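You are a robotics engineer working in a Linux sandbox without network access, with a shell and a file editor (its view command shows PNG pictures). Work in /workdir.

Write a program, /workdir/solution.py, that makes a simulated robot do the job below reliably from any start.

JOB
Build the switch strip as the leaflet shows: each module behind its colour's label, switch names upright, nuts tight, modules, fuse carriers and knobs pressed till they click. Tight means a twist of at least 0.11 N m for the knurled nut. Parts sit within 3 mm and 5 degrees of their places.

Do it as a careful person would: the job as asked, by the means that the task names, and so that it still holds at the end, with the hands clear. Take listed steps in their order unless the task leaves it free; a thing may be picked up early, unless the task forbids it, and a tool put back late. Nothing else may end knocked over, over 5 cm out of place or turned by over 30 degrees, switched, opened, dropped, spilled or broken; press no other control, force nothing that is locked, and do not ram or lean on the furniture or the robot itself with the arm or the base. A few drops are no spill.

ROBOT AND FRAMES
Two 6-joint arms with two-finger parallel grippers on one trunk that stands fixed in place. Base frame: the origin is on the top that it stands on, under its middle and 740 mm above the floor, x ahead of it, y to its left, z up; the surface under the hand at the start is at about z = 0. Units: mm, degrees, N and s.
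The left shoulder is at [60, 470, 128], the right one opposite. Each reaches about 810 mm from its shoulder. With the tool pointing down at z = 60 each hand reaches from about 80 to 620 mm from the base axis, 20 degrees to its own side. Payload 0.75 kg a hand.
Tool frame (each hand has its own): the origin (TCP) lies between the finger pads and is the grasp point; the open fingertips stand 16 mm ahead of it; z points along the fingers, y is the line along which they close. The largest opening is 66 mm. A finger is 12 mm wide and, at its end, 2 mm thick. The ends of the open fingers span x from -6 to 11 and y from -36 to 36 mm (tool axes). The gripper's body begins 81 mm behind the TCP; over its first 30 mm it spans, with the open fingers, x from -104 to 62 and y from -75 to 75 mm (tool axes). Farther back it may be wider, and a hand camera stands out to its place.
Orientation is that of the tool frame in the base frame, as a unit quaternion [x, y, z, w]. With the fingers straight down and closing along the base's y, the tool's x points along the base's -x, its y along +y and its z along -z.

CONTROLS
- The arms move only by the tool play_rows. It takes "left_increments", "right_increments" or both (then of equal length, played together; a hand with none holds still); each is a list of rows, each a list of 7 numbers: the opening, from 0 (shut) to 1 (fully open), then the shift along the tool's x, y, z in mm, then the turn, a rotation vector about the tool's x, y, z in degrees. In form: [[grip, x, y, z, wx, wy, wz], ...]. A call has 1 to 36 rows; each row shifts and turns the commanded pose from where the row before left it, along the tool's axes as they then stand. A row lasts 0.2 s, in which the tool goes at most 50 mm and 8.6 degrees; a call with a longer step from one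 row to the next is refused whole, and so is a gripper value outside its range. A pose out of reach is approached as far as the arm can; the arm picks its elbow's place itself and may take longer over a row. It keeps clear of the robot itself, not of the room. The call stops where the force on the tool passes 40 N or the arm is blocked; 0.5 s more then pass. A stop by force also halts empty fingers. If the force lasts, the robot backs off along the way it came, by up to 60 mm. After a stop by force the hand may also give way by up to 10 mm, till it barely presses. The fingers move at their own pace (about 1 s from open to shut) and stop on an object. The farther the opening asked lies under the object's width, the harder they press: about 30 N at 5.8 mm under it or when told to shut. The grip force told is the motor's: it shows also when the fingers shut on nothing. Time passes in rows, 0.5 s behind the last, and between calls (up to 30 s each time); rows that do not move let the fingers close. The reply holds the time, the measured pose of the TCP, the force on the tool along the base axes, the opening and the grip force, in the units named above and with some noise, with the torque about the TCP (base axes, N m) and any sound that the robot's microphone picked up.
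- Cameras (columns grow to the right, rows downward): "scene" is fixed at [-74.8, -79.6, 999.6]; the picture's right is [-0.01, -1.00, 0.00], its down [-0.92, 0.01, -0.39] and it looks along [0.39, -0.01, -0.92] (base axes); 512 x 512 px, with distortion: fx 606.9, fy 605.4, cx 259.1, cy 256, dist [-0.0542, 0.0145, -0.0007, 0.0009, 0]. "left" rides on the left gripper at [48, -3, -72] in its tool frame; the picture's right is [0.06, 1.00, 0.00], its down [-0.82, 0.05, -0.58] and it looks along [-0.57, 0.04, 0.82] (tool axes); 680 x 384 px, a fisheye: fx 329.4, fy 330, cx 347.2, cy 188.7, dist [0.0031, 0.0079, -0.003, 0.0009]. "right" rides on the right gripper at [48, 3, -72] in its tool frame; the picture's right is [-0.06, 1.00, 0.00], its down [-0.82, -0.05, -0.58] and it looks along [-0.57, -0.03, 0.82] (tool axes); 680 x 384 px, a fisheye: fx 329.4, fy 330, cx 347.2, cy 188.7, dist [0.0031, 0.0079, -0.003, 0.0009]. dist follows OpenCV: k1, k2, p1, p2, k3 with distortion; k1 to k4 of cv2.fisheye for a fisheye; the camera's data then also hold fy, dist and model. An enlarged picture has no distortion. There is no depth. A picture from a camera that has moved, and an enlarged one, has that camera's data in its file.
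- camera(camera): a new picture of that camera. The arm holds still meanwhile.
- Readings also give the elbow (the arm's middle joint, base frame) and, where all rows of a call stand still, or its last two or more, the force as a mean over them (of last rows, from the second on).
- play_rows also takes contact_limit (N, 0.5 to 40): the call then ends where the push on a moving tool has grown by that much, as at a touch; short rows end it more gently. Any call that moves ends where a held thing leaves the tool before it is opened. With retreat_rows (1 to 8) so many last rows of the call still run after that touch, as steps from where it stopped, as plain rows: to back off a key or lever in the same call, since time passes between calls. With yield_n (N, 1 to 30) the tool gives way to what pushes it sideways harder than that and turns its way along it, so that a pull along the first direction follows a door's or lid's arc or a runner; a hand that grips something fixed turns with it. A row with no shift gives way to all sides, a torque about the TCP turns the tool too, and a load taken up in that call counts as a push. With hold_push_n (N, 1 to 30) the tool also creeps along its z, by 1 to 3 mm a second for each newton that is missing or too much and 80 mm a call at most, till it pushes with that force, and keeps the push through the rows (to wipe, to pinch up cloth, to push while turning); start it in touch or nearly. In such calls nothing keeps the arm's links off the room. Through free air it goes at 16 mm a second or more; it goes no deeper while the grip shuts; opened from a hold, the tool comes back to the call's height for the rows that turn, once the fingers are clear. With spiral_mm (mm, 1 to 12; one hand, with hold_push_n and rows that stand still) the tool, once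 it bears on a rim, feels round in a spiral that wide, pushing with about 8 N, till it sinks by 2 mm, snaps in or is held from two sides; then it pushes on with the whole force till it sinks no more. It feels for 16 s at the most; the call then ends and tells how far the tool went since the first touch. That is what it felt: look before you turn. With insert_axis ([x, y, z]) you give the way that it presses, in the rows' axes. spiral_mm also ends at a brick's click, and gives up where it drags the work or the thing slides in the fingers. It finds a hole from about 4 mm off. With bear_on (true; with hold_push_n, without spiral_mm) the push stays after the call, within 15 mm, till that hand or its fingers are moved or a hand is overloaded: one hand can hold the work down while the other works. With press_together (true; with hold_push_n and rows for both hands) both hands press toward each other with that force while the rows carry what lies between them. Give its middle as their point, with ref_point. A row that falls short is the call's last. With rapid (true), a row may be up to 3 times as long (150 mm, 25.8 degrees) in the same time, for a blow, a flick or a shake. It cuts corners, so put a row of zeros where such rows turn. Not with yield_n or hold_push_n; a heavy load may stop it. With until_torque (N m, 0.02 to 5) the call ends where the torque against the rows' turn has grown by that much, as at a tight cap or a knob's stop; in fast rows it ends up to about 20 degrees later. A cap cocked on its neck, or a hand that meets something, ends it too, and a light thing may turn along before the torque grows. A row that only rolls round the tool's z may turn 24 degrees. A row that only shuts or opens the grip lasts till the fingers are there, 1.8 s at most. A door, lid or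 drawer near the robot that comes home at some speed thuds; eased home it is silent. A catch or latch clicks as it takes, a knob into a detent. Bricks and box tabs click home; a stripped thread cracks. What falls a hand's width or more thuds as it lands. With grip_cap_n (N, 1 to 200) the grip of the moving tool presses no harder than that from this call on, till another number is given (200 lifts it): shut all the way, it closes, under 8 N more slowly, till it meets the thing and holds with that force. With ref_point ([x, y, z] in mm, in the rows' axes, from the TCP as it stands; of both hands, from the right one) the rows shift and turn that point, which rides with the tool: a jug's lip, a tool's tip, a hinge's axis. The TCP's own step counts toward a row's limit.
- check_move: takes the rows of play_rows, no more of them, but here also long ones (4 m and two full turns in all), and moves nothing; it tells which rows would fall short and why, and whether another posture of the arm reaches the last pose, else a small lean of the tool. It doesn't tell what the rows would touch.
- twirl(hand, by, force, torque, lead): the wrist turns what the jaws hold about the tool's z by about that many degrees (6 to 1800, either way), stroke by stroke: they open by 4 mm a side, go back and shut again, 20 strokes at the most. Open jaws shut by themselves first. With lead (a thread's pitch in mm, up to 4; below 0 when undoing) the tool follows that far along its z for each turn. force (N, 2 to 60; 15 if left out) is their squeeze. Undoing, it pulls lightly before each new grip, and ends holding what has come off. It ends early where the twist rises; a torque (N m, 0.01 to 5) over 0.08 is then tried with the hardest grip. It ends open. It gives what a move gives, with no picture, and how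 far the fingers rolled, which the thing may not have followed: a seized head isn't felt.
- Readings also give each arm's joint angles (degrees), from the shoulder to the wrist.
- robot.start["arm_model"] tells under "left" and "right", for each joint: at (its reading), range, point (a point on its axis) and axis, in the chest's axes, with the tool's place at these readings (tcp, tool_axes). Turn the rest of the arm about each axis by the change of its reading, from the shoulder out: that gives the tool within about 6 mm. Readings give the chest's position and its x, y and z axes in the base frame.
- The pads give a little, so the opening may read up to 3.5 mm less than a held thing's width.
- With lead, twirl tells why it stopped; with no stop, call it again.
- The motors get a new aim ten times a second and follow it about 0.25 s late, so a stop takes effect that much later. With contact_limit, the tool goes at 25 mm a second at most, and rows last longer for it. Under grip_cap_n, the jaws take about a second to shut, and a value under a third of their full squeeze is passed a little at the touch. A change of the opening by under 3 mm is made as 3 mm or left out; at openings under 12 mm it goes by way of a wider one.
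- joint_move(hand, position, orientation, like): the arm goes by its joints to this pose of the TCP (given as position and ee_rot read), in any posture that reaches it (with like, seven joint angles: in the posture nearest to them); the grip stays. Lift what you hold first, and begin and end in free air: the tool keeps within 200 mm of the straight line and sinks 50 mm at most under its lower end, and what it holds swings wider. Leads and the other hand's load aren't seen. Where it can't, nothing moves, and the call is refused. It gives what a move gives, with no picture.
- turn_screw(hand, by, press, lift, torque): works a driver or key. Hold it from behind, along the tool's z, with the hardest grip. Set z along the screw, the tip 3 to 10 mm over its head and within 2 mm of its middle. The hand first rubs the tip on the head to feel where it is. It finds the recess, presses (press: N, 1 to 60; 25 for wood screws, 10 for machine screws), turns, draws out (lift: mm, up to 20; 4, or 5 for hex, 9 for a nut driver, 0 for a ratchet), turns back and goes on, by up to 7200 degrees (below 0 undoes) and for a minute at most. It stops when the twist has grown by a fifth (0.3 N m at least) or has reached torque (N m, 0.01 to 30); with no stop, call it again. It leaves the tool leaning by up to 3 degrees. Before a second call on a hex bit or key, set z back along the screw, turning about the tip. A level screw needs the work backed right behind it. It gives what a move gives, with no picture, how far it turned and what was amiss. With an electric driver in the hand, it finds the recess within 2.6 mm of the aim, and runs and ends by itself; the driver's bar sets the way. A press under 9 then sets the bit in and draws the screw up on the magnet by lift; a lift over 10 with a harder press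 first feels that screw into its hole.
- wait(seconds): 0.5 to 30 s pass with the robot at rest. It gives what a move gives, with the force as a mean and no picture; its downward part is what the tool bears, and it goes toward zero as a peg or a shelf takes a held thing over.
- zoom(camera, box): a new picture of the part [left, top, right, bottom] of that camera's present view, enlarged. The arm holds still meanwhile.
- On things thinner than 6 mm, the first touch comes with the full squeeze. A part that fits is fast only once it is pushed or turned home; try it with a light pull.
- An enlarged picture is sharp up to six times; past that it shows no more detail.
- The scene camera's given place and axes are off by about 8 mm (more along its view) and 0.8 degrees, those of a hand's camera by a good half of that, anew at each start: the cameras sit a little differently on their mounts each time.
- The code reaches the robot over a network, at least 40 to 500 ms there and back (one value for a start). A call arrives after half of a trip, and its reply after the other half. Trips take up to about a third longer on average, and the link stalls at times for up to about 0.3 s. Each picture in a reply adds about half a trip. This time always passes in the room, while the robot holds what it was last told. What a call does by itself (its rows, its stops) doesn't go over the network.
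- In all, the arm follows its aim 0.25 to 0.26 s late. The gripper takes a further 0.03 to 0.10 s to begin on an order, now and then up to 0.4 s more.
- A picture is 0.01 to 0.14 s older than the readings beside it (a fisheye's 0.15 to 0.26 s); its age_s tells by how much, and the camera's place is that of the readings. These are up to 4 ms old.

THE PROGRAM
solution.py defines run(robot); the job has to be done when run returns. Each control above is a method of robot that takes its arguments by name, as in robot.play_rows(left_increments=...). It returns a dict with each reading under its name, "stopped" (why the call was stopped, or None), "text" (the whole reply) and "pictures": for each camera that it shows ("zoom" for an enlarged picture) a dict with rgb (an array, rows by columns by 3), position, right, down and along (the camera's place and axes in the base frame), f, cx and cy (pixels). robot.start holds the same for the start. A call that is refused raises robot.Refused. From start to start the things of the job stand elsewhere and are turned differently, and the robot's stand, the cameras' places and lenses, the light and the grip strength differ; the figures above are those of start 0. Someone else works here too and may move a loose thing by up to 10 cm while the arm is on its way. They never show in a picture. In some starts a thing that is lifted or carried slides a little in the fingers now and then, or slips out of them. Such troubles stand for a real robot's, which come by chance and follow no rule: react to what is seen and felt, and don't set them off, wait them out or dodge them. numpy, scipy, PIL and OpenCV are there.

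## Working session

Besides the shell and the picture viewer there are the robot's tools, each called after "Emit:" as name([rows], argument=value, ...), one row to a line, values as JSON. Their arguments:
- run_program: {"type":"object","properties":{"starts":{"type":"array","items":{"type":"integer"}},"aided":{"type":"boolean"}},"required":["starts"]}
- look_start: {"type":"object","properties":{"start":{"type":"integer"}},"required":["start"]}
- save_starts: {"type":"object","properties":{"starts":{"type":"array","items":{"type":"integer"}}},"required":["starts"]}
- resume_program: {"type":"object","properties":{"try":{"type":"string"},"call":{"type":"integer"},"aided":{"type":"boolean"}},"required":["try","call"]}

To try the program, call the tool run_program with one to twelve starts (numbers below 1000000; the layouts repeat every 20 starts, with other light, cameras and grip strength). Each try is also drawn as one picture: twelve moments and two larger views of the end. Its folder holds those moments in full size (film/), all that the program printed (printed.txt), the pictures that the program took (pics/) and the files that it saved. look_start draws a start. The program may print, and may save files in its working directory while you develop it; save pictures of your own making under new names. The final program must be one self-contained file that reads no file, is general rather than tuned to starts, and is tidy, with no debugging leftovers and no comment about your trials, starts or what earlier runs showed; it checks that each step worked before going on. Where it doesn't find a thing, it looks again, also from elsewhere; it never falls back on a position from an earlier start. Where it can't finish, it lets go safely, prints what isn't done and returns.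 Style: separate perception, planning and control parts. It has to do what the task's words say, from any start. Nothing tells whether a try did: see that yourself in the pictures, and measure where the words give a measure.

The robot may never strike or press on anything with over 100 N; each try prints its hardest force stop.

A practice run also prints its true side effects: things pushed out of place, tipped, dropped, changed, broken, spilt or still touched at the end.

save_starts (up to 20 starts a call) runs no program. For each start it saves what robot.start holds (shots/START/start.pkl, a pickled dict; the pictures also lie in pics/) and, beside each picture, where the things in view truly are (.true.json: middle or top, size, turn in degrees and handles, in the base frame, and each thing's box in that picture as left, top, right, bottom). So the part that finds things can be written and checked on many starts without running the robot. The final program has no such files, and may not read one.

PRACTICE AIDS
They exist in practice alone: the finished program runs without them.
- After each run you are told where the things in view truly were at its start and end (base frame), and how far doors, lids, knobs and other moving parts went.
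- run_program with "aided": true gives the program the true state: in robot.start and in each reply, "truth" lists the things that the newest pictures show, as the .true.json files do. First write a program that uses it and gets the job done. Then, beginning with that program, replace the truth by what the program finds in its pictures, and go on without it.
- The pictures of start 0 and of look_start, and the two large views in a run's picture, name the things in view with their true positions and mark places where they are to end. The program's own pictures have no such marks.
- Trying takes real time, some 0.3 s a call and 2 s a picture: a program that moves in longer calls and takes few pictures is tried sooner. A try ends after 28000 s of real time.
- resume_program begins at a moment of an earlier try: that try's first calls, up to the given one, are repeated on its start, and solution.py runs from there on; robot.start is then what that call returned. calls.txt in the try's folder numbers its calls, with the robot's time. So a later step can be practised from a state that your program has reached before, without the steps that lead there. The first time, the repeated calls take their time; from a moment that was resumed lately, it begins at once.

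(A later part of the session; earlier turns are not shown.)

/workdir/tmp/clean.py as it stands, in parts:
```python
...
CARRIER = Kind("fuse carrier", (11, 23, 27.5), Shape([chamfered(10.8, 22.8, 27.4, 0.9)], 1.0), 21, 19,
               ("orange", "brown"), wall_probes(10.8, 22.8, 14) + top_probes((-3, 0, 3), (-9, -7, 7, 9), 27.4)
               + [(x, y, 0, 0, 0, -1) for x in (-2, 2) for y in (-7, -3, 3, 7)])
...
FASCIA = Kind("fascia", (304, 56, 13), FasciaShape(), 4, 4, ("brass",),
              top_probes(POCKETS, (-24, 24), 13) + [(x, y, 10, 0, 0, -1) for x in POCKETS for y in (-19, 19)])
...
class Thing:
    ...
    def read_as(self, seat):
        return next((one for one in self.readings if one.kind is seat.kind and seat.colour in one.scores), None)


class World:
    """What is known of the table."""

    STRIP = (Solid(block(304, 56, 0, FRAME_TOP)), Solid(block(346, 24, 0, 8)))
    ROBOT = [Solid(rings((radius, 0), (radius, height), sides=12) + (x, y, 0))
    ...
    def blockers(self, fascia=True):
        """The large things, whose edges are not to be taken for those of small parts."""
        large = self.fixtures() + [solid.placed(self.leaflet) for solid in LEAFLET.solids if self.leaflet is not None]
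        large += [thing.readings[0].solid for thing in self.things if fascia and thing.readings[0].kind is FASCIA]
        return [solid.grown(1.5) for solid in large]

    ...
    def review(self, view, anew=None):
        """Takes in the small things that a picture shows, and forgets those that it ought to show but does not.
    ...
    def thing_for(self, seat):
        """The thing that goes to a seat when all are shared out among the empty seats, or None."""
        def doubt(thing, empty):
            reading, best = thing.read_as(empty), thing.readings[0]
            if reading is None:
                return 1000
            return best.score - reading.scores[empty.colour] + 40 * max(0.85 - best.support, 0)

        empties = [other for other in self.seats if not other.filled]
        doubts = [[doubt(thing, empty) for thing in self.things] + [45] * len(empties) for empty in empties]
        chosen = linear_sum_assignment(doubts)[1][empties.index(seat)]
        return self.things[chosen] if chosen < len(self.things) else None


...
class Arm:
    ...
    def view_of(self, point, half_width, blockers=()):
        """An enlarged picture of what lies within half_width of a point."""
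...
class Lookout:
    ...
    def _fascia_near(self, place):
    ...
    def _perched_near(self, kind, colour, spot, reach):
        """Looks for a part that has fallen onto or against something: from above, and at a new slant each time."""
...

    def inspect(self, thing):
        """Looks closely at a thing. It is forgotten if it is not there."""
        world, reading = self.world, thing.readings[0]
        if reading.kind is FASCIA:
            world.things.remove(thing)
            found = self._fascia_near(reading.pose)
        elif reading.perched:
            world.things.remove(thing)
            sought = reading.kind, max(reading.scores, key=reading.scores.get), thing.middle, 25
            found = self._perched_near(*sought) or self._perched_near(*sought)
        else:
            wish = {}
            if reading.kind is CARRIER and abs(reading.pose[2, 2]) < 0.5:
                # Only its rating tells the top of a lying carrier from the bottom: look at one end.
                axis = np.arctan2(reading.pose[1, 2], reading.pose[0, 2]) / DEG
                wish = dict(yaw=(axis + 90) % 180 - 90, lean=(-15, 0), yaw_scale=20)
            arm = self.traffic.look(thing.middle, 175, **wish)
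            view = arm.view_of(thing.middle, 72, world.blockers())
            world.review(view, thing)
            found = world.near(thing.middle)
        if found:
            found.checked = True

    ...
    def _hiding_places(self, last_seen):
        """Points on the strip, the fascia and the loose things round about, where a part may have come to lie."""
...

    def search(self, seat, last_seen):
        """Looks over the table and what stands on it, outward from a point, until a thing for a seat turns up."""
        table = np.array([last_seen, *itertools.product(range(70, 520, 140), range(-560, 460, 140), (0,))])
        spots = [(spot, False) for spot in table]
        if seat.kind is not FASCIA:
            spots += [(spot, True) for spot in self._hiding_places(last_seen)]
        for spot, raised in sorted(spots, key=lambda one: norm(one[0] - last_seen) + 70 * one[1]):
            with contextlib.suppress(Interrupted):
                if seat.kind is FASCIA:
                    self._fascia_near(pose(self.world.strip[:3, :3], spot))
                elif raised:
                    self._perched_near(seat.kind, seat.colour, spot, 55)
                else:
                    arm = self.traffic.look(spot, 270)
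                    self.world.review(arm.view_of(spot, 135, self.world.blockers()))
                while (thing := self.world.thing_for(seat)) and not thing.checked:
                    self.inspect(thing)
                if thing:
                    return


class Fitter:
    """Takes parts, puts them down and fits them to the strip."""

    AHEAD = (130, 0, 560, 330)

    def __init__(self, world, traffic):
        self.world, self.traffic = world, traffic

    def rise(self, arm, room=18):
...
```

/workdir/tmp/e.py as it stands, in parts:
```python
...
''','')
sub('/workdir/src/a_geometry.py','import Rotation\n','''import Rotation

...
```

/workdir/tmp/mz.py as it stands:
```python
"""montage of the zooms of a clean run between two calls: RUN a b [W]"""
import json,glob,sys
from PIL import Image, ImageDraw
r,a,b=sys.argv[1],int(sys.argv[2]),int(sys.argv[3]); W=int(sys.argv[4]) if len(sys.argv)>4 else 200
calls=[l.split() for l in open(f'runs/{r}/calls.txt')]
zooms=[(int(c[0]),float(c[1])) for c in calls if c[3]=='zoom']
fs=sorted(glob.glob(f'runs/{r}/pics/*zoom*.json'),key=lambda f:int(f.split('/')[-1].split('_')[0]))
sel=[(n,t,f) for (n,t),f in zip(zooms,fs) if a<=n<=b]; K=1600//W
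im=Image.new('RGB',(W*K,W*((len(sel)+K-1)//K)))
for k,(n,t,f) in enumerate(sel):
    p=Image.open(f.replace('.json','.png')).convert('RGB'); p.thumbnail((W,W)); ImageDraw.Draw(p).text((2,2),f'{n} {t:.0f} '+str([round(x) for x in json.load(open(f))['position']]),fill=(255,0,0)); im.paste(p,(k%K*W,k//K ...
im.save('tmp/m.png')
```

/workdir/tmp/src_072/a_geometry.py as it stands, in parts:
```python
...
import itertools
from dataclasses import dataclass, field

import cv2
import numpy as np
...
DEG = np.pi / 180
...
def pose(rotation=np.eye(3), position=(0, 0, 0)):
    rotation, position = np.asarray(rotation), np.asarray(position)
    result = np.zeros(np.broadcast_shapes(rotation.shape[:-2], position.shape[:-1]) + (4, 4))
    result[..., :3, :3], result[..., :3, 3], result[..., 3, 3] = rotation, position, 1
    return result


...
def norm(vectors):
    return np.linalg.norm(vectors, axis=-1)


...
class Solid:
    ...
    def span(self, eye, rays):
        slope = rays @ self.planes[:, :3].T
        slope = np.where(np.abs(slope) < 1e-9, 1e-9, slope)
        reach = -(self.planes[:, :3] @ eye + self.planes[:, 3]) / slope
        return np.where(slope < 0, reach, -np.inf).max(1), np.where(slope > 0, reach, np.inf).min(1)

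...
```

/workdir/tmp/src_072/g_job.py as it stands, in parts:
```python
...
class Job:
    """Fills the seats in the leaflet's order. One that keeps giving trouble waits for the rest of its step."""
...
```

Emit:
run_program(starts=[264,265,266,267,268,269,270,271,272,273,274,275], aided=false)

```text
start 264: the program ran to its end; ended at 1923 s after 869 calls; force stops 0; side effects: none; picture: runs/072_start264/film.png
truly, at the start (base frame, mm): brass fascia middle [368.0, -152.0, 7.0], turned -90.0 degrees; red switch module middle [328.0, -454.0, 20.0], turned -116.0 degrees; yellow switch module middle [290.0, 80.0, 20.0], turned -52.0 degrees; blue switch module middle [211.0, 111.0, 20.0], turned -99.0 degrees; green switch module middle [188.0, 9.0, 20.0], turned -102.0 degrees; white pilot lamp middle [81.0, -310.0, 12.0], turned 49.0 degrees; orange fuse holder middle [353.0, 265.0, 12.0], turned 87.0 degrees; brown fuse holder middle [221.0, -426.0, 12.0], turned 9.0 degrees; black dimmer module middle [338.0, -373.0, 30.0], turned -115.0 degrees; teal dimmer module middle [389.0, 163.0, 30.0], turned -74.0 degrees; orange fuse carrier middle [215.0, -335.0, 14.0], turned -66.0 degrees; brown fuse carrier middle [113.0, -154.0, 6.0], turned 82.0 degrees; knurled nut middle [230.0, -44.0, 5.0], turned -68.0 degrees; knurled nut middle [201.0, -196.0, 5.0], turned -97.0 degrees; dimmer knob middle [252.0, -192.0, 9.0], turned -138.0 degrees; dimmer knob middle [163.0, -106.0, 9.0], turned 128.0 degrees
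truly, at the end (base frame, mm): brass fascia middle [300.0, -150.0, 37.0], turned 90.0 degrees; red switch module middle [300.0, -66.0, 28.0], turned -89.0 degrees; yellow switch module middle [300.0, -94.0, 28.0], turned -90.0 degrees; blue switch module middle [300.0, -206.0, 28.0], turned -90.0 degrees; green switch module middle [300.0, -234.0, 29.0], turned -90.0 degrees; white pilot lamp middle [300.0, -150.0, 28.0], turned 90.0 degrees; orange fuse holder middle [300.0, -122.0, 26.0], turned -90.0 degrees; brown fuse holder middle [300.0, -178.0, 26.0], turned -90.0 degrees; teal dimmer module middle [300.0, -280.0, 38.0], turned -91.0 degrees; orange fuse carrier middle [300.0, -122.0, 42.0], turned -89.0 degrees; brown fuse carrier middle [300.0, -178.0, 42.0], turned -89.0 degrees; knurled nut middle [300.0, -20.0, 48.0], turned -78.0 degrees; knurled nut middle [300.0, -280.0, 48.0], turned 153.0 degrees; dimmer knob middle [300.0, -20.0, 66.0], turned 144.0 degrees; dimmer knob middle [300.0, -280.0, 66.0], turned 129.0 degrees; leaflet middle [539.0, -226.0, 133.0], turned -82.0 degrees
red switch at -84 mm: stopped in row 3 (right hand): the held thing left the tool; the commanded pose is now the measured one
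steel nut at -130 mm: it is no longer where it was
The switch strip is built.

start 265: the program ran to its end; ended at 2167 s after 970 calls; force stops 0; side effects: none; picture: runs/072_start265/film.png
truly, at the start (base frame, mm): brass fascia middle [375.0, -146.0, 7.0], turned -96.0 degrees; red switch module middle [291.0, -409.0, 20.0], turned -98.0 degrees; yellow switch module middle [281.0, 106.0, 12.0], turned -5.0 degrees; blue switch module middle [200.0, 170.0, 20.0], turned -65.0 degrees; green switch module middle [109.0, -86.0, 12.0], turned -21.0 degrees; white pilot lamp middle [387.0, -426.0, 12.0], turned -121.0 degrees; orange fuse holder middle [96.0, 56.0, 12.0], turned 57.0 degrees; brown fuse holder middle [144.0, -253.0, 12.0], turned 78.0 degrees; black dimmer module middle [218.0, -480.0, 12.0], turned 132.0 degrees; teal dimmer module middle [283.0, 187.0, 12.0], turned 143.0 degrees; orange fuse carrier middle [121.0, -198.0, 6.0], turned 96.0 degrees; brown fuse carrier middle [259.0, -254.0, 14.0], turned -65.0 degrees; knurled nut middle [160.0, -145.0, 5.0], turned -114.0 degrees; knurled nut middle [219.0, -99.0, 5.0], turned -78.0 degrees; dimmer knob middle [257.0, -201.0, 9.0], turned -97.0 degrees; dimmer knob middle [181.0, -36.0, 9.0], turned -113.0 degrees
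truly, at the end (base frame, mm): brass fascia middle [300.0, -150.0, 37.0], turned -90.0 degrees; red switch module middle [300.0, -66.0, 28.0], turned -90.0 degrees; yellow switch module middle [300.0, -94.0, 28.0], turned -90.0 degrees; blue switch module middle [300.0, -206.0, 28.0], turned -90.0 degrees; green switch module middle [300.0, -234.0, 28.0], turned -90.0 degrees; white pilot lamp middle [300.0, -150.0, 28.0], turned 90.0 degrees; orange fuse holder middle [300.0, -122.0, 26.0], turned -90.0 degrees; brown fuse holder middle [300.0, -178.0, 26.0], turned -90.0 degrees; teal dimmer module middle [300.0, -280.0, 38.0], turned -91.0 degrees; orange fuse carrier middle [300.0, -122.0, 42.0], turned -90.0 degrees; brown fuse carrier middle [300.0, -178.0, 42.0], turned -89.0 degrees; knurled nut middle [300.0, -20.0, 48.0], turned 125.0 degrees; knurled nut middle [300.0, -280.0, 49.0], turned 88.0 degrees; dimmer knob middle [300.0, -20.0, 66.0], turned -133.0 degrees; dimmer knob middle [300.0, -280.0, 66.0], turned 66.0 degrees
teal dimmer at +130 mm: it is no longer where it was
The switch strip is built.

start 266: the program ran to its end; ended at 2067 s after 790 calls; force stops 0; side effects: none; picture: runs/072_start266/film.png
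truly, at the start (base frame, mm): brass fascia middle [419.0, -285.0, 7.0], turned 96.0 degrees; red switch module middle [249.0, -363.0, 20.0], turned -118.0 degrees; yellow switch module middle [276.0, 205.0, 20.0], turned -100.0 degrees; blue switch module middle [333.0, 294.0, 20.0], turned -99.0 degrees; green switch module middle [184.0, 144.0, 12.0], turned 162.0 degrees; white pilot lamp middle [116.0, -85.0, 12.0], turned 58.0 degrees; orange fuse holder middle [74.0, 105.0, 12.0], turned 135.0 degrees; brown fuse holder middle [318.0, -300.0, 12.0], turned -89.0 degrees; black dimmer module middle [146.0, -278.0, 30.0], turned -57.0 degrees; teal dimmer module middle [390.0, 135.0, 30.0], turned -124.0 degrees; orange fuse carrier middle [226.0, -260.0, 14.0], turned -91.0 degrees; brown fuse carrier middle [179.0, -101.0, 14.0], turned -124.0 degrees; knurled nut middle [237.0, 18.0, 5.0], turned -92.0 degrees; knurled nut middle [185.0, -34.0, 5.0], turned -57.0 degrees; dimmer knob middle [223.0, -110.0, 9.0], turned -92.0 degrees; dimmer knob middle [177.0, 50.0, 9.0], turned -87.0 degrees
truly, at the end (base frame, mm): brass fascia middle [300.0, -50.0, 37.0], turned 90.0 degrees; red switch module middle [300.0, 34.0, 28.0], turned -90.0 degrees; yellow switch module middle [300.0, 6.0, 28.0], turned -90.0 degrees; blue switch module middle [300.0, -106.0, 28.0], turned -90.0 degrees; green switch module middle [300.0, -134.0, 28.0], turned -91.0 degrees; white pilot lamp middle [300.0, -50.0, 28.0], turned 89.0 degrees; orange fuse holder middle [300.0, -22.0, 26.0], turned 90.0 degrees; brown fuse holder middle [300.0, -78.0, 26.0], turned -90.0 degrees; teal dimmer module middle [300.0, -180.0, 38.0], turned 90.0 degrees; orange fuse carrier middle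 [300.0, -22.0, 42.0], turned -90.0 degrees; brown fuse carrier middle [300.0, -78.0, 41.0], turned -90.0 degrees; knurled nut middle [300.0, -180.0, 48.0], turned 88.0 degrees; knurled nut middle [300.0, 80.0, 48.0], turned 106.0 degrees; dimmer knob middle [300.0, -180.0, 66.0], turned 135.0 degrees; dimmer knob middle [300.0, 80.0, 66.0], turned -176.0 degrees
The switch strip is built.

start 267: the program ran to its end; ended at 1902 s after 827 calls; force stops 0; side effects: none; picture: runs/072_start267/film.png
truly, at the start (base frame, mm): brass fascia middle [404.0, 88.0, 7.0], turned -89.0 degrees; red switch module middle [381.0, -456.0, 20.0], turned -61.0 degrees; yellow switch module middle [310.0, 87.0, 20.0], turned -99.0 degrees; blue switch module middle [176.0, 77.0, 20.0], turned -127.0 degrees; green switch module middle [152.0, -65.0, 20.0], turned -87.0 degrees; white pilot lamp middle [309.0, -484.0, 12.0], turned 97.0 degrees; orange fuse holder middle [246.0, 85.0, 12.0], turned 127.0 degrees; brown fuse holder middle [431.0, -217.0, 12.0], turned -141.0 degrees; black dimmer module middle [147.0, -329.0, 30.0], turned -114.0 degrees; teal dimmer module middle [307.0, 164.0, 12.0], turned -22.0 degrees; orange fuse carrier middle [162.0, -251.0, 6.0], turned 83.0 degrees; brown fuse carrier middle [252.0, -244.0, 14.0], turned -116.0 degrees; knurled nut middle [194.0, -174.0, 5.0], turned -102.0 degrees; knurled nut middle [212.0, -92.0, 5.0], turned -100.0 degrees; dimmer knob middle [254.0, -194.0, 9.0], turned -117.0 degrees; dimmer knob middle [155.0, -120.0, 9.0], turned -115.0 degrees
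truly, at the end (base frame, mm): brass fascia middle [300.0, -150.0, 37.0], turned -90.0 degrees; red switch module middle [300.0, -66.0, 28.0], turned -90.0 degrees; yellow switch module middle [300.0, -94.0, 28.0], turned -90.0 degrees; blue switch module middle [300.0, -206.0, 28.0], turned -90.0 degrees; green switch module middle [300.0, -234.0, 28.0], turned -91.0 degrees; white pilot lamp middle [300.0, -150.0, 28.0], turned -90.0 degrees; orange fuse holder middle [300.0, -122.0, 26.0], turned 90.0 degrees; brown fuse holder middle [300.0, -178.0, 26.0], turned 90.0 degrees; black dimmer module middle [300.0, -20.0, 38.0], turned -90.0 degrees; teal dimmer module middle [300.0, -280.0, 38.0], turned -91.0 degrees; orange fuse carrier middle [300.0, -122.0, 42.0], turned -90.0 degrees; brown fuse carrier middle [300.0, -178.0, 42.0], turned -90.0 degrees; knurled nut middle [300.0, -280.0, 48.0], turned -13.0 degrees; knurled nut middle [300.0, -20.0, 49.0], turned 36.0 degrees; dimmer knob middle [300.0, -20.0, 66.0], turned -148.0 degrees; dimmer knob middle [300.0, -280.0, 66.0], turned -159.0 degrees
The switch strip is built.

start 268: the program ran to its end; ended at 2158 s after 869 calls; force stops 0; side effects: none; picture: runs/072_start268/film.png
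truly, at the start (base frame, mm): brass fascia middle [412.0, -386.0, 7.0], turned -88.0 degrees; red switch module middle [232.0, -458.0, 20.0], turned -66.0 degrees; yellow switch module middle [373.0, -16.0, 12.0], turned 108.0 degrees; blue switch module middle [168.0, 110.0, 20.0], turned -120.0 degrees; green switch module middle [308.0, 81.0, 12.0], turned 22.0 degrees; white pilot lamp middle [99.0, -236.0, 12.0], turned -136.0 degrees; orange fuse holder middle [400.0, 148.0, 12.0], turned -17.0 degrees; brown fuse holder middle [83.0, -155.0, 12.0], turned -177.0 degrees; black dimmer module middle [187.0, -364.0, 30.0], turned -74.0 degrees; teal dimmer module middle [272.0, 166.0, 30.0], turned -65.0 degrees; orange fuse carrier middle [240.0, -351.0, 14.0], turned -93.0 degrees; brown fuse carrier middle [215.0, -229.0, 14.0], turned -65.0 degrees; knurled nut middle [353.0, -91.0, 5.0], turned -78.0 degrees; knurled nut middle [197.0, -88.0, 5.0], turned -66.0 degrees; dimmer knob middle [361.0, -168.0, 9.0], turned 179.0 degrees; dimmer knob middle [210.0, -180.0, 9.0], turned -92.0 degrees
truly, at the end (base frame, mm): brass fascia middle [300.0, -150.0, 37.0], turned -90.0 degrees; red switch module middle [300.0, -66.0, 28.0], turned -90.0 degrees; yellow switch module middle [300.0, -94.0, 28.0], turned -90.0 degrees; blue switch module middle [300.0, -206.0, 28.0], turned -89.0 degrees; green switch module middle [300.0, -234.0, 28.0], turned -90.0 degrees; white pilot lamp middle [300.0, -150.0, 28.0], turned -90.0 degrees; orange fuse holder middle [300.0, -122.0, 26.0], turned 90.0 degrees; brown fuse holder middle [300.0, -178.0, 26.0], turned -90.0 degrees; teal dimmer module middle [300.0, -280.0, 38.0], turned 90.0 degrees; orange fuse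 carrier middle [300.0, -122.0, 42.0], turned -89.0 degrees; brown fuse carrier middle [300.0, -178.0, 42.0], turned -89.0 degrees; knurled nut middle [300.0, -20.0, 49.0], turned -160.0 degrees; knurled nut middle [300.0, -280.0, 48.0], turned -119.0 degrees; dimmer knob middle [300.0, -20.0, 66.0], turned 88.0 degrees; dimmer knob middle [300.0, -280.0, 66.0], turned -103.0 degrees
red switch at -84 mm: it is no longer where it was
The switch strip is built.

start 269: the program ran to its end; ended at 1931 s after 848 calls; force stops 0; side effects: none; picture: runs/072_start269/film.png
truly, at the start (base frame, mm): brass fascia middle [389.0, -220.0, 7.0], turned 93.0 degrees; red switch module middle [297.0, -328.0, 20.0], turned -67.0 degrees; yellow switch module middle [375.0, 37.0, 20.0], turned -55.0 degrees; blue switch module middle [135.0, 78.0, 20.0], turned -113.0 degrees; green switch module middle [207.0, 63.0, 12.0], turned -32.0 degrees; white pilot lamp middle [169.0, -336.0, 12.0], turned 173.0 degrees; orange fuse holder middle [355.0, 126.0, 12.0], turned 26.0 degrees; brown fuse holder middle [229.0, -470.0, 12.0], turned 67.0 degrees; black dimmer module middle [232.0, -320.0, 30.0], turned -105.0 degrees; teal dimmer module middle [292.0, 174.0, 30.0], turned -117.0 degrees; orange fuse carrier middle [127.0, -165.0, 6.0], turned 96.0 degrees; brown fuse carrier middle [226.0, -261.0, 14.0], turned -68.0 degrees; knurled nut middle [193.0, -12.0, 5.0], turned -73.0 degrees; knurled nut middle [244.0, -47.0, 5.0], turned 73.0 degrees; dimmer knob middle [241.0, -127.0, 9.0], turned -78.0 degrees; dimmer knob middle [161.0, -113.0, 9.0], turned -109.0 degrees
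truly, at the end (base frame, mm): brass fascia middle [300.0, -101.0, 37.0], turned -90.0 degrees; red switch module middle [300.0, -16.0, 28.0], turned -90.0 degrees; yellow switch module middle [300.0, -44.0, 28.0], turned -90.0 degrees; blue switch module middle [300.0, -156.0, 29.0], turned -90.0 degrees; green switch module middle [300.0, -184.0, 29.0], turned -90.0 degrees; white pilot lamp middle [300.0, -100.0, 28.0], turned -90.0 degrees; orange fuse holder middle [300.0, -72.0, 26.0], turned -90.0 degrees; brown fuse holder middle [300.0, -128.0, 26.0], turned -89.0 degrees; black dimmer module middle [300.0, 30.0, 38.0], turned 90.0 degrees; teal dimmer module middle [300.0, -230.0, 38.0], turned -90.0 degrees; orange fuse carrier middle [300.0, -72.0, 42.0], turned -90.0 degrees; brown fuse carrier middle [300.0, -128.0, 42.0], turned -89.0 degrees; knurled nut middle [300.0, 30.0, 48.0], turned 139.0 degrees; knurled nut middle [300.0, -230.0, 48.0], turned 46.0 degrees; dimmer knob middle [300.0, -230.0, 66.0], turned 123.0 degrees; dimmer knob middle [300.0, 30.0, 66.0], turned 89.0 degrees
The switch strip is built.

start 270: the program ran to its end; ended at 1864 s after 825 calls; force stops 0; side effects: none; picture: runs/072_start270/film.png
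truly, at the start (base frame, mm): brass fascia middle [382.0, -158.0, 7.0], turned 83.0 degrees; red switch module middle [191.0, -370.0, 20.0], turned -78.0 degrees; yellow switch module middle [442.0, 79.0, 20.0], turned -110.0 degrees; blue switch module middle [278.0, 232.0, 20.0], turned -119.0 degrees; green switch module middle [226.0, 54.0, 20.0], turned -61.0 degrees; white pilot lamp middle [64.0, -208.0, 12.0], turned -167.0 degrees; orange fuse holder middle [322.0, 297.0, 12.0], turned -172.0 degrees; brown fuse holder middle [106.0, 40.0, 12.0], turned -141.0 degrees; black dimmer module middle [250.0, -372.0, 30.0], turned -101.0 degrees; teal dimmer module middle [328.0, 178.0, 30.0], turned -88.0 degrees; orange fuse carrier middle [256.0, -284.0, 6.0], turned -9.0 degrees; brown fuse carrier middle [180.0, -181.0, 14.0], turned -103.0 degrees; knurled nut middle [148.0, -129.0, 5.0], turned -88.0 degrees; knurled nut middle [256.0, -73.0, 5.0], turned -60.0 degrees; dimmer knob middle [208.0, -127.0, 9.0], turned -163.0 degrees; dimmer knob middle [165.0, -74.0, 9.0], turned -114.0 degrees
truly, at the end (base frame, mm): brass fascia middle [300.0, -100.0, 37.0], turned 90.0 degrees; red switch module middle [300.0, -16.0, 28.0], turned -90.0 degrees; yellow switch module middle [300.0, -44.0, 28.0], turned -90.0 degrees; blue switch module middle [300.0, -156.0, 28.0], turned -90.0 degrees; green switch module middle [300.0, -184.0, 29.0], turned -90.0 degrees; white pilot lamp middle [300.0, -100.0, 28.0], turned 90.0 degrees; orange fuse holder middle [300.0, -72.0, 26.0], turned -89.0 degrees; brown fuse holder middle [300.0, -128.0, 26.0], turned 89.0 degrees; black dimmer module middle [300.0, 30.0, 38.0], turned -90.0 degrees; teal dimmer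 module middle [300.0, -230.0, 38.0], turned 90.0 degrees; orange fuse carrier middle [300.0, -72.0, 42.0], turned -91.0 degrees; brown fuse carrier middle [300.0, -128.0, 42.0], turned -89.0 degrees; knurled nut middle [300.0, -230.0, 48.0], turned 110.0 degrees; knurled nut middle [300.0, 30.0, 48.0], turned 109.0 degrees; dimmer knob middle [300.0, -230.0, 66.0], turned 58.0 degrees; dimmer knob middle [300.0, 30.0, 66.0], turned 20.0 degrees
The switch strip is built.

start 271: the program ran to its end; ended at 3251 s after 985 calls; force stops 0; side effects: none; picture: runs/072_start271/film.png
truly, at the start (base frame, mm): brass fascia middle [467.0, -112.0, 7.0], turned 86.0 degrees; red switch module middle [369.0, -331.0, 20.0], turned -115.0 degrees; yellow switch module middle [414.0, 87.0, 20.0], turned -61.0 degrees; blue switch module middle [140.0, 127.0, 12.0], turned -111.0 degrees; green switch module middle [233.0, 88.0, 12.0], turned 42.0 degrees; white pilot lamp middle [170.0, -167.0, 12.0], turned 140.0 degrees; orange fuse holder middle [507.0, 143.0, 12.0], turned -125.0 degrees; brown fuse holder middle [105.0, -317.0, 12.0], turned 144.0 degrees; black dimmer module middle [282.0, -350.0, 30.0], turned -67.0 degrees; teal dimmer module middle [362.0, 200.0, 30.0], turned -101.0 degrees; orange fuse carrier middle [275.0, -282.0, 14.0], turned -63.0 degrees; brown fuse carrier middle [280.0, -73.0, 14.0], turned -83.0 degrees; knurled nut middle [260.0, 15.0, 5.0], turned -92.0 degrees; knurled nut middle [301.0, -13.0, 5.0], turned -88.0 degrees; dimmer knob middle [232.0, -99.0, 9.0], turned -103.0 degrees; dimmer knob middle [299.0, -154.0, 9.0], turned -95.0 degrees
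truly, at the end (base frame, mm): brass fascia middle [467.0, -112.0, 7.0], turned 86.0 degrees; red switch module middle [350.0, -16.0, 28.0], turned -90.0 degrees; yellow switch module middle [350.0, -44.0, 28.0], turned -90.0 degrees; blue switch module middle [350.0, -156.0, 28.0], turned -90.0 degrees; green switch module middle [233.0, 88.0, 12.0], turned 42.0 degrees; white pilot lamp middle [170.0, -167.0, 12.0], turned 140.0 degrees; orange fuse holder middle [507.0, 143.0, 12.0], turned -125.0 degrees; brown fuse holder middle [105.0, -317.0, 12.0], turned 144.0 degrees; black dimmer module middle [282.0, -350.0, 30.0], turned -67.0 degrees; teal dimmer module middle [362.0, 200.0, 30.0], turned -101.0 degrees; orange fuse carrier middle [275.0, -282.0, 14.0], turned -63.0 degrees; brown fuse carrier middle [280.0, -73.0, 14.0], turned -83.0 degrees; knurled nut middle [260.0, 15.0, 5.0], turned -92.0 degrees; knurled nut middle [301.0, -13.0, 5.0], turned -88.0 degrees; dimmer knob middle [232.0, -99.0, 9.0], turned -103.0 degrees; dimmer knob middle [299.0, -154.0, 9.0], turned -95.0 degrees
green switch at +84 mm: it is nowhere to be seen
green switch at +84 mm: it is nowhere to be seen
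green switch at +84 mm: it is nowhere to be seen
green switch at +84 mm: it is nowhere to be seen
green switch at +84 mm: it is nowhere to be seen
green switch at +84 mm: it is nowhere to be seen
green switch at +84 mm: it is nowhere to be seen
green switch at +84 mm: it is nowhere to be seen
green switch at +84 mm: it is nowhere to be seen
Not done: green switch at +84 mm, white pilot lamp at +0 mm, orange fuse holder at -28 mm, brown fuse holder at +28 mm, black dimmer at -130 mm, teal dimmer at +130 mm, brass fascia at +0 mm, orange fuse carrier at -28 mm, brown fuse carrier at +28 mm, steel nut at -130 mm, steel nut at +130 mm, brass knob at -130 mm, brass knob at +130 mm

start 272: the program ran to its end; ended at 2393 s after 902 calls; force stops 0; side effects: none; picture: runs/072_start272/film.png
truly, at the start (base frame, mm): brass fascia middle [448.0, 63.0, 7.0], turned -85.0 degrees; red switch module middle [325.0, -262.0, 20.0], turned -81.0 degrees; yellow switch module middle [238.0, 225.0, 20.0], turned -78.0 degrees; blue switch module middle [268.0, 333.0, 20.0], turned -94.0 degrees; green switch module middle [199.0, 143.0, 20.0], turned -68.0 degrees; white pilot lamp middle [184.0, -50.0, 12.0], turned -33.0 degrees; orange fuse holder middle [107.0, 49.0, 12.0], turned 141.0 degrees; brown fuse holder middle [496.0, -411.0, 12.0], turned 108.0 degrees; black dimmer module middle [125.0, -282.0, 12.0], turned 162.0 degrees; teal dimmer module middle [404.0, 312.0, 12.0], turned 75.0 degrees; orange fuse carrier middle [327.0, -196.0, 14.0], turned -106.0 degrees; brown fuse carrier middle [240.0, -99.0, 14.0], turned -89.0 degrees; knurled nut middle [213.0, 68.0, 5.0], turned -57.0 degrees; knurled nut middle [256.0, 21.0, 5.0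], turned -130.0 degrees; dimmer knob middle [276.0, -52.0, 9.0], turned -82.0 degrees; dimmer knob middle [302.0, 39.0, 9.0], turned -92.0 degrees
truly, at the end (base frame, mm): brass fascia middle [350.0, 0.0, 37.0], turned -90.0 degrees; red switch module middle [350.0, 84.0, 28.0], turned -90.0 degrees; yellow switch module middle [350.0, 56.0, 28.0], turned -90.0 degrees; blue switch module middle [350.0, -56.0, 28.0], turned -90.0 degrees; green switch module middle [350.0, -84.0, 28.0], turned -90.0 degrees; white pilot lamp middle [350.0, 0.0, 28.0], turned 90.0 degrees; orange fuse holder middle [350.0, 28.0, 26.0], turned 90.0 degrees; brown fuse holder middle [350.0, -28.0, 26.0], turned 90.0 degrees; teal dimmer module middle [350.0, -130.0, 38.0], turned -90.0 degrees; orange fuse carrier middle [350.0, 28.0, 42.0], turned -90.0 degrees; brown fuse carrier middle [350.0, -28.0, 41.0], turned -90.0 degrees; knurled nut middle [350.0, 130.0, 49.0], turned -57.0 degrees; knurled nut middle [350.0, -130.0, 48.0], turned -62.0 degrees; dimmer knob middle [350.0, 130.0, 66.0], turned -23.0 degrees; dimmer knob middle [350.0, -130.0, 66.0], turned 119.0 degrees
The switch strip is built.

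start 273: the program ran to its end; ended at 2154 s after 976 calls; force stops 0; side effects: none; picture: runs/072_start273/film.png
truly, at the start (base frame, mm): brass fascia middle [410.0, -136.0, 7.0], turned -92.0 degrees; red switch module middle [343.0, -414.0, 20.0], turned -118.0 degrees; yellow switch module middle [345.0, 104.0, 12.0], turned -118.0 degrees; blue switch module middle [150.0, 178.0, 20.0], turned -115.0 degrees; green switch module middle [245.0, 84.0, 20.0], turned -107.0 degrees; white pilot lamp middle [120.0, -190.0, 12.0], turned -152.0 degrees; orange fuse holder middle [441.0, 152.0, 12.0], turned 57.0 degrees; brown fuse holder middle [379.0, -340.0, 12.0], turned -18.0 degrees; black dimmer module middle [232.0, -303.0, 30.0], turned -118.0 degrees; teal dimmer module middle [342.0, 174.0, 12.0], turned -164.0 degrees; orange fuse carrier middle [202.0, -218.0, 6.0], turned -38.0 degrees; brown fuse carrier middle [194.0, -88.0, 14.0], turned -106.0 degrees; knurled nut middle [225.0, -135.0, 5.0], turned -103.0 degrees; knurled nut middle [262.0, -90.0, 5.0], turned -108.0 degrees; dimmer knob middle [305.0, -215.0, 9.0], turned -85.0 degrees; dimmer knob middle [274.0, -138.0, 9.0], turned -69.0 degrees
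truly, at the end (base frame, mm): brass fascia middle [350.0, -100.0, 37.0], turned -90.0 degrees; red switch module middle [350.0, -16.0, 28.0], turned -90.0 degrees; yellow switch module middle [350.0, -44.0, 28.0], turned -90.0 degrees; blue switch module middle [350.0, -156.0, 28.0], turned -89.0 degrees; green switch module middle [350.0, -184.0, 29.0], turned -90.0 degrees; white pilot lamp middle [350.0, -100.0, 28.0], turned 90.0 degrees; orange fuse holder middle [350.0, -72.0, 26.0], turned -90.0 degrees; brown fuse holder middle [350.0, -128.0, 26.0], turned 90.0 degrees; black dimmer module middle [350.0, 30.0, 38.0], turned -90.0 degrees; teal dimmer module middle [350.0, -230.0, 38.0], turned 90.0 degrees; orange fuse carrier middle [350.0, -72.0, 42.0], turned -90.0 degrees; brown fuse carrier middle [350.0, -128.0, 42.0], turned -90.0 degrees; knurled nut middle [350.0, 30.0, 48.0], turned 104.0 degrees; knurled nut middle [350.0, -230.0, 48.0], turned -166.0 degrees; dimmer knob middle [350.0, -230.0, 66.0], turned 33.0 degrees; dimmer knob middle [350.0, 30.0, 66.0], turned 12.0 degrees
red switch at -84 mm: it is no longer where it was
The switch strip is built.

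start 274: the program ran to its end; ended at 1988 s after 861 calls; force stops 0; side effects: none; picture: runs/072_start274/film.png
truly, at the start (base frame, mm): brass fascia middle [393.0, 94.0, 7.0], turned -83.0 degrees; red switch module middle [392.0, -421.0, 20.0], turned -123.0 degrees; yellow switch module middle [279.0, 137.0, 20.0], turned -90.0 degrees; blue switch module middle [118.0, 85.0, 20.0], turned -112.0 degrees; green switch module middle [220.0, 43.0, 20.0], turned -123.0 degrees; white pilot lamp middle [455.0, -311.0, 12.0], turned 19.0 degrees; orange fuse holder middle [222.0, 196.0, 12.0], turned -177.0 degrees; brown fuse holder middle [431.0, -240.0, 12.0], turned 84.0 degrees; black dimmer module middle [228.0, -404.0, 30.0], turned -99.0 degrees; teal dimmer module middle [282.0, 201.0, 30.0], turned -85.0 degrees; orange fuse carrier middle [154.0, -259.0, 6.0], turned 29.0 degrees; brown fuse carrier middle [121.0, -126.0, 14.0], turned -77.0 degrees; knurled nut middle [340.0, -123.0, 5.0], turned -69.0 degrees; knurled nut middle [219.0, -13.0, 5.0], turned -129.0 degrees; dimmer knob middle [175.0, -120.0, 9.0], turned -104.0 degrees; dimmer knob middle [168.0, -33.0, 9.0], turned 76.0 degrees
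truly, at the end (base frame, mm): brass fascia middle [299.0, -100.0, 37.0], turned 90.0 degrees; red switch module middle [300.0, -16.0, 28.0], turned -90.0 degrees; yellow switch module middle [300.0, -44.0, 28.0], turned -90.0 degrees; blue switch module middle [300.0, -156.0, 29.0], turned -90.0 degrees; green switch module middle [300.0, -184.0, 28.0], turned -90.0 degrees; white pilot lamp middle [300.0, -100.0, 28.0], turned -89.0 degrees; orange fuse holder middle [300.0, -72.0, 26.0], turned 90.0 degrees; brown fuse holder middle [300.0, -128.0, 26.0], turned -90.0 degrees; teal dimmer module middle [300.0, -230.0, 38.0], turned 91.0 degrees; orange fuse carrier middle [300.0, -72.0, 42.0], turned -90.0 degrees; brown fuse carrier middle [300.0, -128.0, 42.0], turned -90.0 degrees; knurled nut middle [300.0, -230.0, 49.0], turned -81.0 degrees; knurled nut middle [300.0, 30.0, 49.0], turned -129.0 degrees; dimmer knob middle [300.0, -230.0, 66.0], turned 15.0 degrees; dimmer knob middle [300.0, 30.0, 66.0], turned 179.0 degrees
The switch strip is built.

start 275: the program ran to its end; ended at 2073 s after 877 calls; force stops 0; side effects: none; picture: runs/072_start275/film.png
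truly, at the start (base frame, mm): brass fascia middle [447.0, -73.0, 7.0], turned 94.0 degrees; red switch module middle [436.0, -341.0, 20.0], turned -107.0 degrees; yellow switch module middle [252.0, 138.0, 20.0], turned -117.0 degrees; blue switch module middle [361.0, 142.0, 20.0], turned -107.0 degrees; green switch module middle [156.0, -24.0, 20.0], turned -87.0 degrees; white pilot lamp middle [190.0, -335.0, 12.0], turned 173.0 degrees; orange fuse holder middle [136.0, 193.0, 12.0], turned 169.0 degrees; brown fuse holder middle [133.0, -240.0, 12.0], turned -50.0 degrees; black dimmer module middle [283.0, -364.0, 30.0], turned -54.0 degrees; teal dimmer module middle [391.0, 244.0, 12.0], turned 111.0 degrees; orange fuse carrier middle [174.0, -116.0, 14.0], turned -106.0 degrees; brown fuse carrier middle [264.0, -212.0, 6.0], turned 43.0 degrees; knurled nut middle [297.0, -27.0, 5.0], turned -108.0 degrees; knurled nut middle [249.0, -49.0, 5.0], turned 76.0 degrees; dimmer knob middle [265.0, -148.0, 9.0], turned -112.0 degrees; dimmer knob middle [219.0, 0.0, 9.0], turned -170.0 degrees
truly, at the end (base frame, mm): brass fascia middle [350.0, -101.0, 37.0], turned 90.0 degrees; red switch module middle [350.0, -16.0, 28.0], turned -90.0 degrees; yellow switch module middle [350.0, -44.0, 28.0], turned -90.0 degrees; blue switch module middle [350.0, -156.0, 28.0], turned -90.0 degrees; green switch module middle [350.0, -184.0, 29.0], turned -91.0 degrees; white pilot lamp middle [350.0, -100.0, 28.0], turned -90.0 degrees; orange fuse holder middle [350.0, -72.0, 26.0], turned -90.0 degrees; brown fuse holder middle [350.0, -128.0, 26.0], turned 90.0 degrees; black dimmer module middle [350.0, 30.0, 38.0], turned 90.0 degrees; teal dimmer module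 middle [350.0, -230.0, 38.0], turned -90.0 degrees; orange fuse carrier middle [350.0, -72.0, 41.0], turned -89.0 degrees; brown fuse carrier middle [350.0, -128.0, 42.0], turned -90.0 degrees; knurled nut middle [350.0, 30.0, 48.0], turned -74.0 degrees; knurled nut middle [350.0, -230.0, 48.0], turned 164.0 degrees; dimmer knob middle [350.0, -230.0, 66.0], turned 32.0 degrees; dimmer knob middle [350.0, 30.0, 66.0], turned -5.0 degrees
white pilot lamp at +0 mm: it is no longer where it was
steel nut at -130 mm: stopped in row 4 (left hand): the held thing left the tool; the commanded pose is now the measured one
The switch strip is built.
```

```bash
cd /workdir; python3 -m tmp.lf3 072; python3 tmp/mz.py 072_start271 25 260 200
```

```text
072/264:0.2  072/265:0.1  072/266:0.5  072/267:0.1  072/268:0.2  072/269:0.2  072/270:0.2  072/271:0.2  072/272:0.2  072/273:0.2  072/274:0.2  072/275:0.3
```

View /workdir/tmp/m.png

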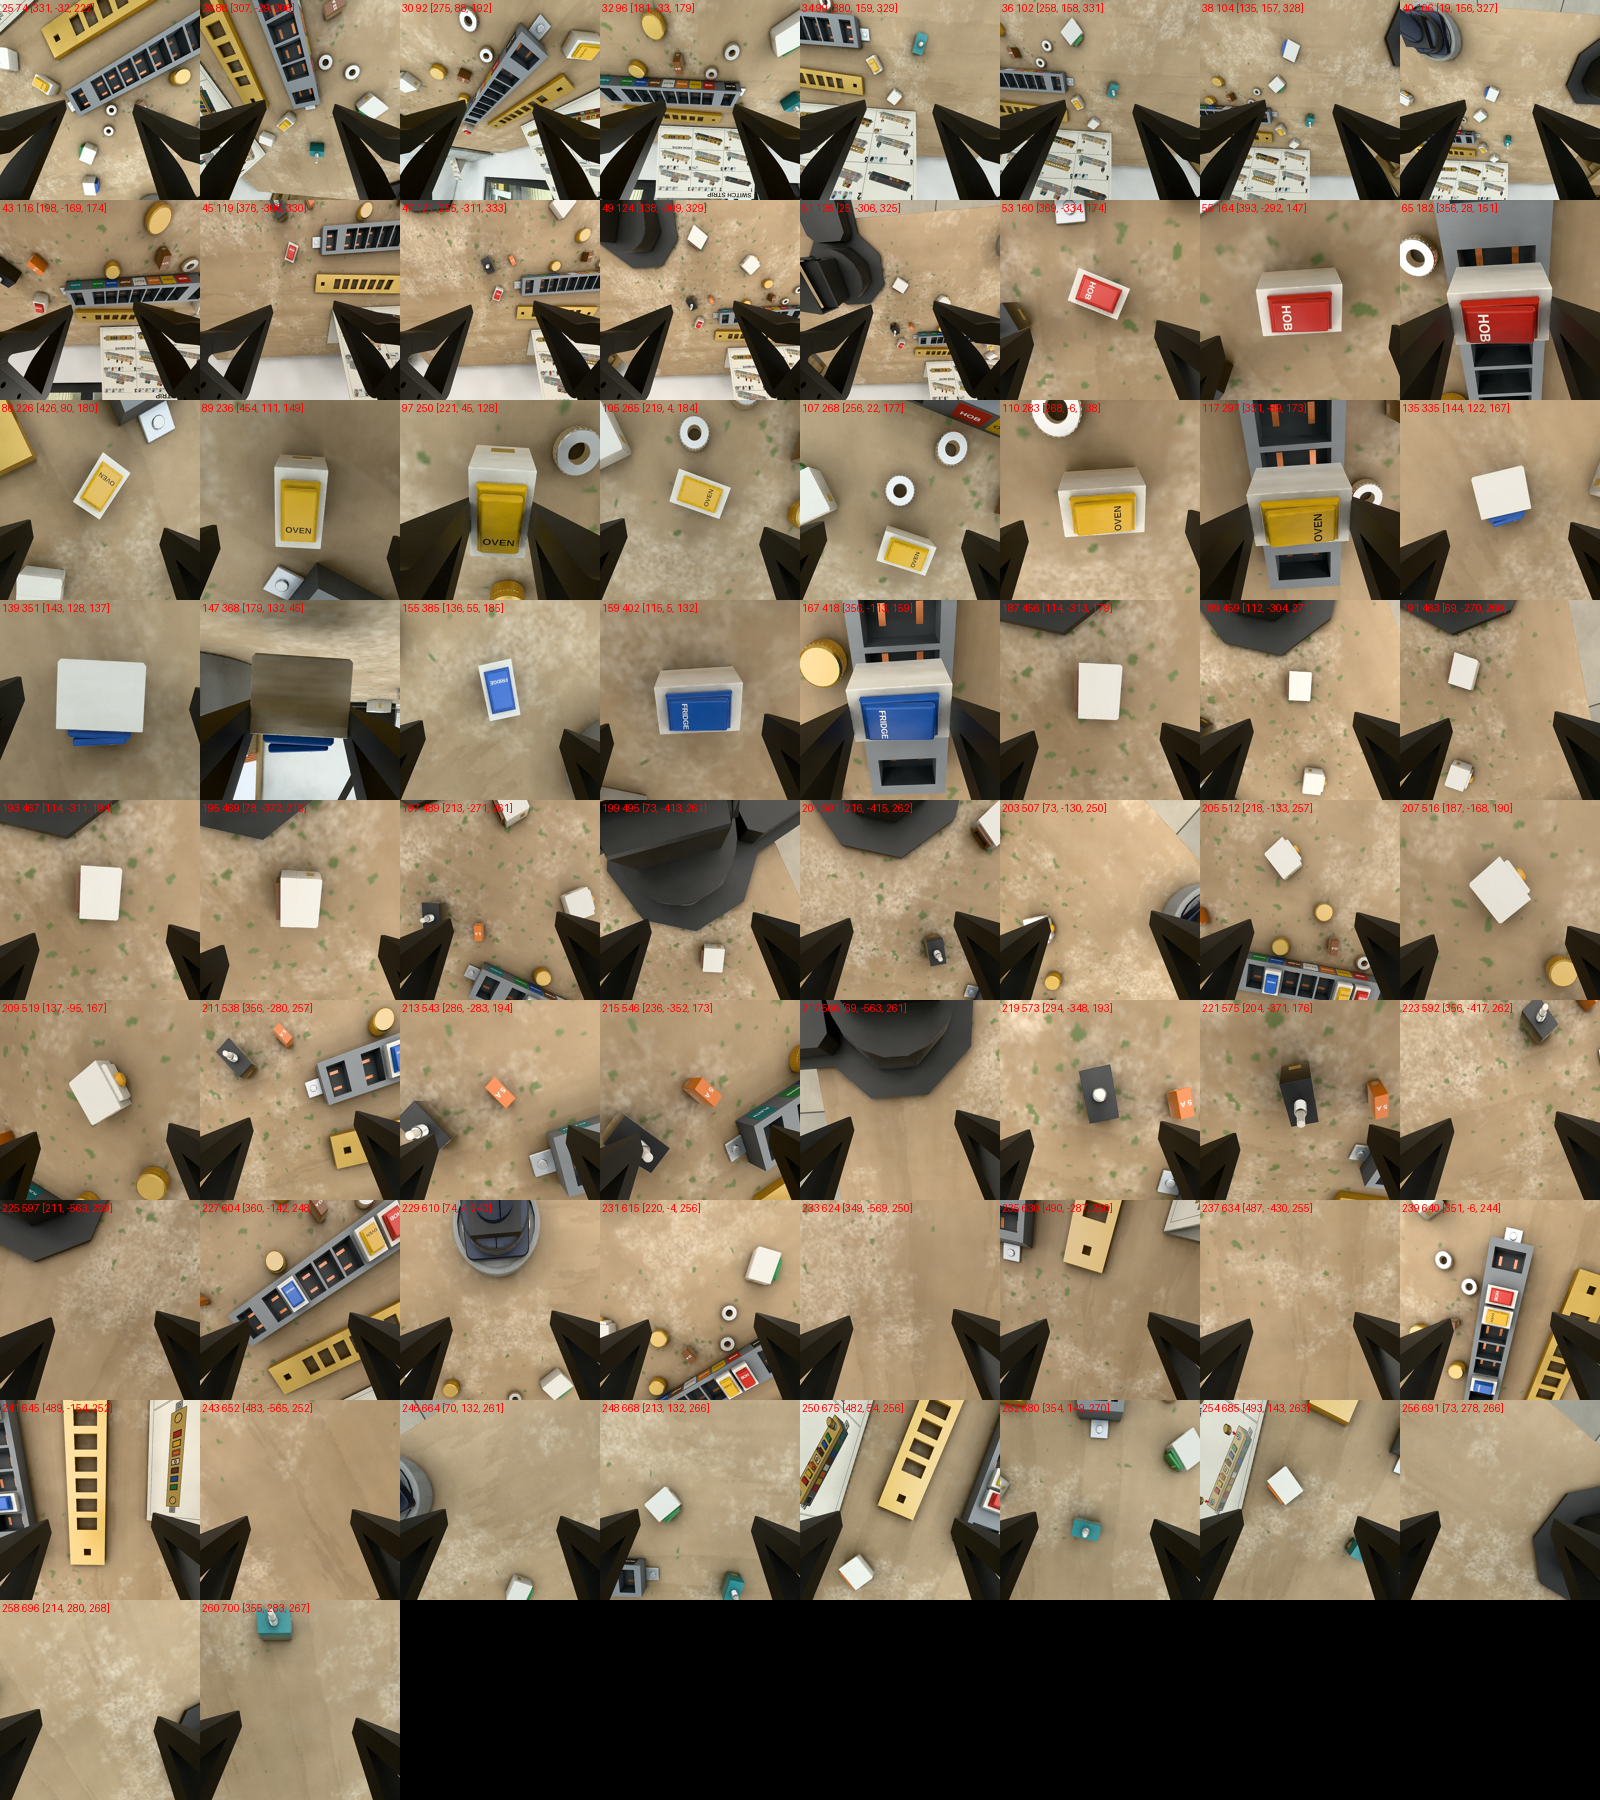

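```bash
cd /workdir && cat > tmp/e74.py <<'EOF'
from tmp.ed import *
sub(P,'''        return next((one for one in self.readings if one.kind is seat.kind and seat.colour in one.scores), None)
''','''        return next((one for one in self.readings if one.kind is seat.kind and seat.colour in one.scores), None)

    def doubt(self, seat):
        """How much speaks against its being the part for a seat."""
        reading, best = self.read_as(seat), self.readings[0]
        return best.score - reading.scores[seat.colour] + 40 * max(0.85 - best.support, 0) if reading else 1000
''')
span(P,'''        def doubt(thing, empty):''','''        empties = [other''','')
sub(P,'[[doubt(thing, empty) for','[[thing.doubt(empty) for')
span(C,'''    def inspect(self, thing):''','''            arm = self.traffic.look(thing.middle, 175''','''    def inspect(self, thing):
        """Looks closely at a thing, from a new side if it has had such a look. It is forgotten if it is not there."""
        world, reading = self.world, thing.readings[0]
        if thing not in world.things:
            return
        if reading.kind is FASCIA:
            world.things.remove(thing)
            found = self._fascia_near(reading.pose)
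        elif reading.perched:
            world.things.remove(thing)
            sought = reading.kind, max(reading.scores, key=reading.scores.get), thing.middle, 25
            found = self._perched_near(*sought) or self._perched_near(*sought)
        else:
            wish = {}
            if thing.checked:
                wish = dict(lean=next(self.slants))
            elif reading.kind is CARRIER and abs(reading.pose[2, 2]) < 0.5:
                # Only its rating tells the top of a lying carrier from the bottom: look at one end.
                axis = np.arctan2(reading.pose[1, 2], reading.pose[0, 2]) / DEG
                wish = dict(yaw=(axis + 90) % 180 - 90, lean=(-15, 0), yaw_scale=20)
''')
span(C,'''    def search(self, seat, last_seen):''','''class Fitter:''','''    def _lying_near(self, kind, spot):
        if kind is FASCIA:
            self._fascia_near(pose(self.world.strip[:3, :3], spot))
        else:
            self.world.review(self.traffic.look(spot, 270).view_of(spot, 135, self.world.blockers()))

    def search(self, seat, last_seen):
        """Looks over the table and what stands on it, outward from a point, until a thing for a seat turns up."""
        table = np.array([last_seen, *itertools.product(range(70, 520, 140), range(-560, 460, 140), (0,))])
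        looks = [(norm(spot - last_seen), partial(self._lying_near, seat.kind, spot)) for spot in table]
        if seat.kind is not FASCIA:
            looks += [(70 + norm(spot - last_seen), partial(self._perched_near, seat.kind, seat.colour, spot, 55))
                      for spot in self._hiding_places(last_seen)]
            # It may also have been taken for another part.
            looks += [(120 + thing.doubt(seat), partial(self.inspect, thing))
                      for thing in self.world.things if thing.readings[0].kind is not FASCIA]
        for _, look in sorted(looks, key=lambda one: one[0]):
            with contextlib.suppress(Interrupted):
                look()
                while (thing := self.world.thing_for(seat)) and not thing.checked:
                    self.inspect(thing)
                if thing:
                    return


''')
sub('/workdir/src/a_geometry.py','from dataclasses import dataclass, field\n','from dataclasses import dataclass, field\nfrom functools import partial\n')
EOF
python3 -m tmp.e74 && cat > tmp/j_two.py <<'EOF'

_build = Job.build
def build(self):
    global LAST_STEP
    LAST_STEP = 2
    _build(self)
Job.build = build
EOF
./build.sh src/g_job.py tmp/j_two.py && echo ok
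```

```text
ok
```

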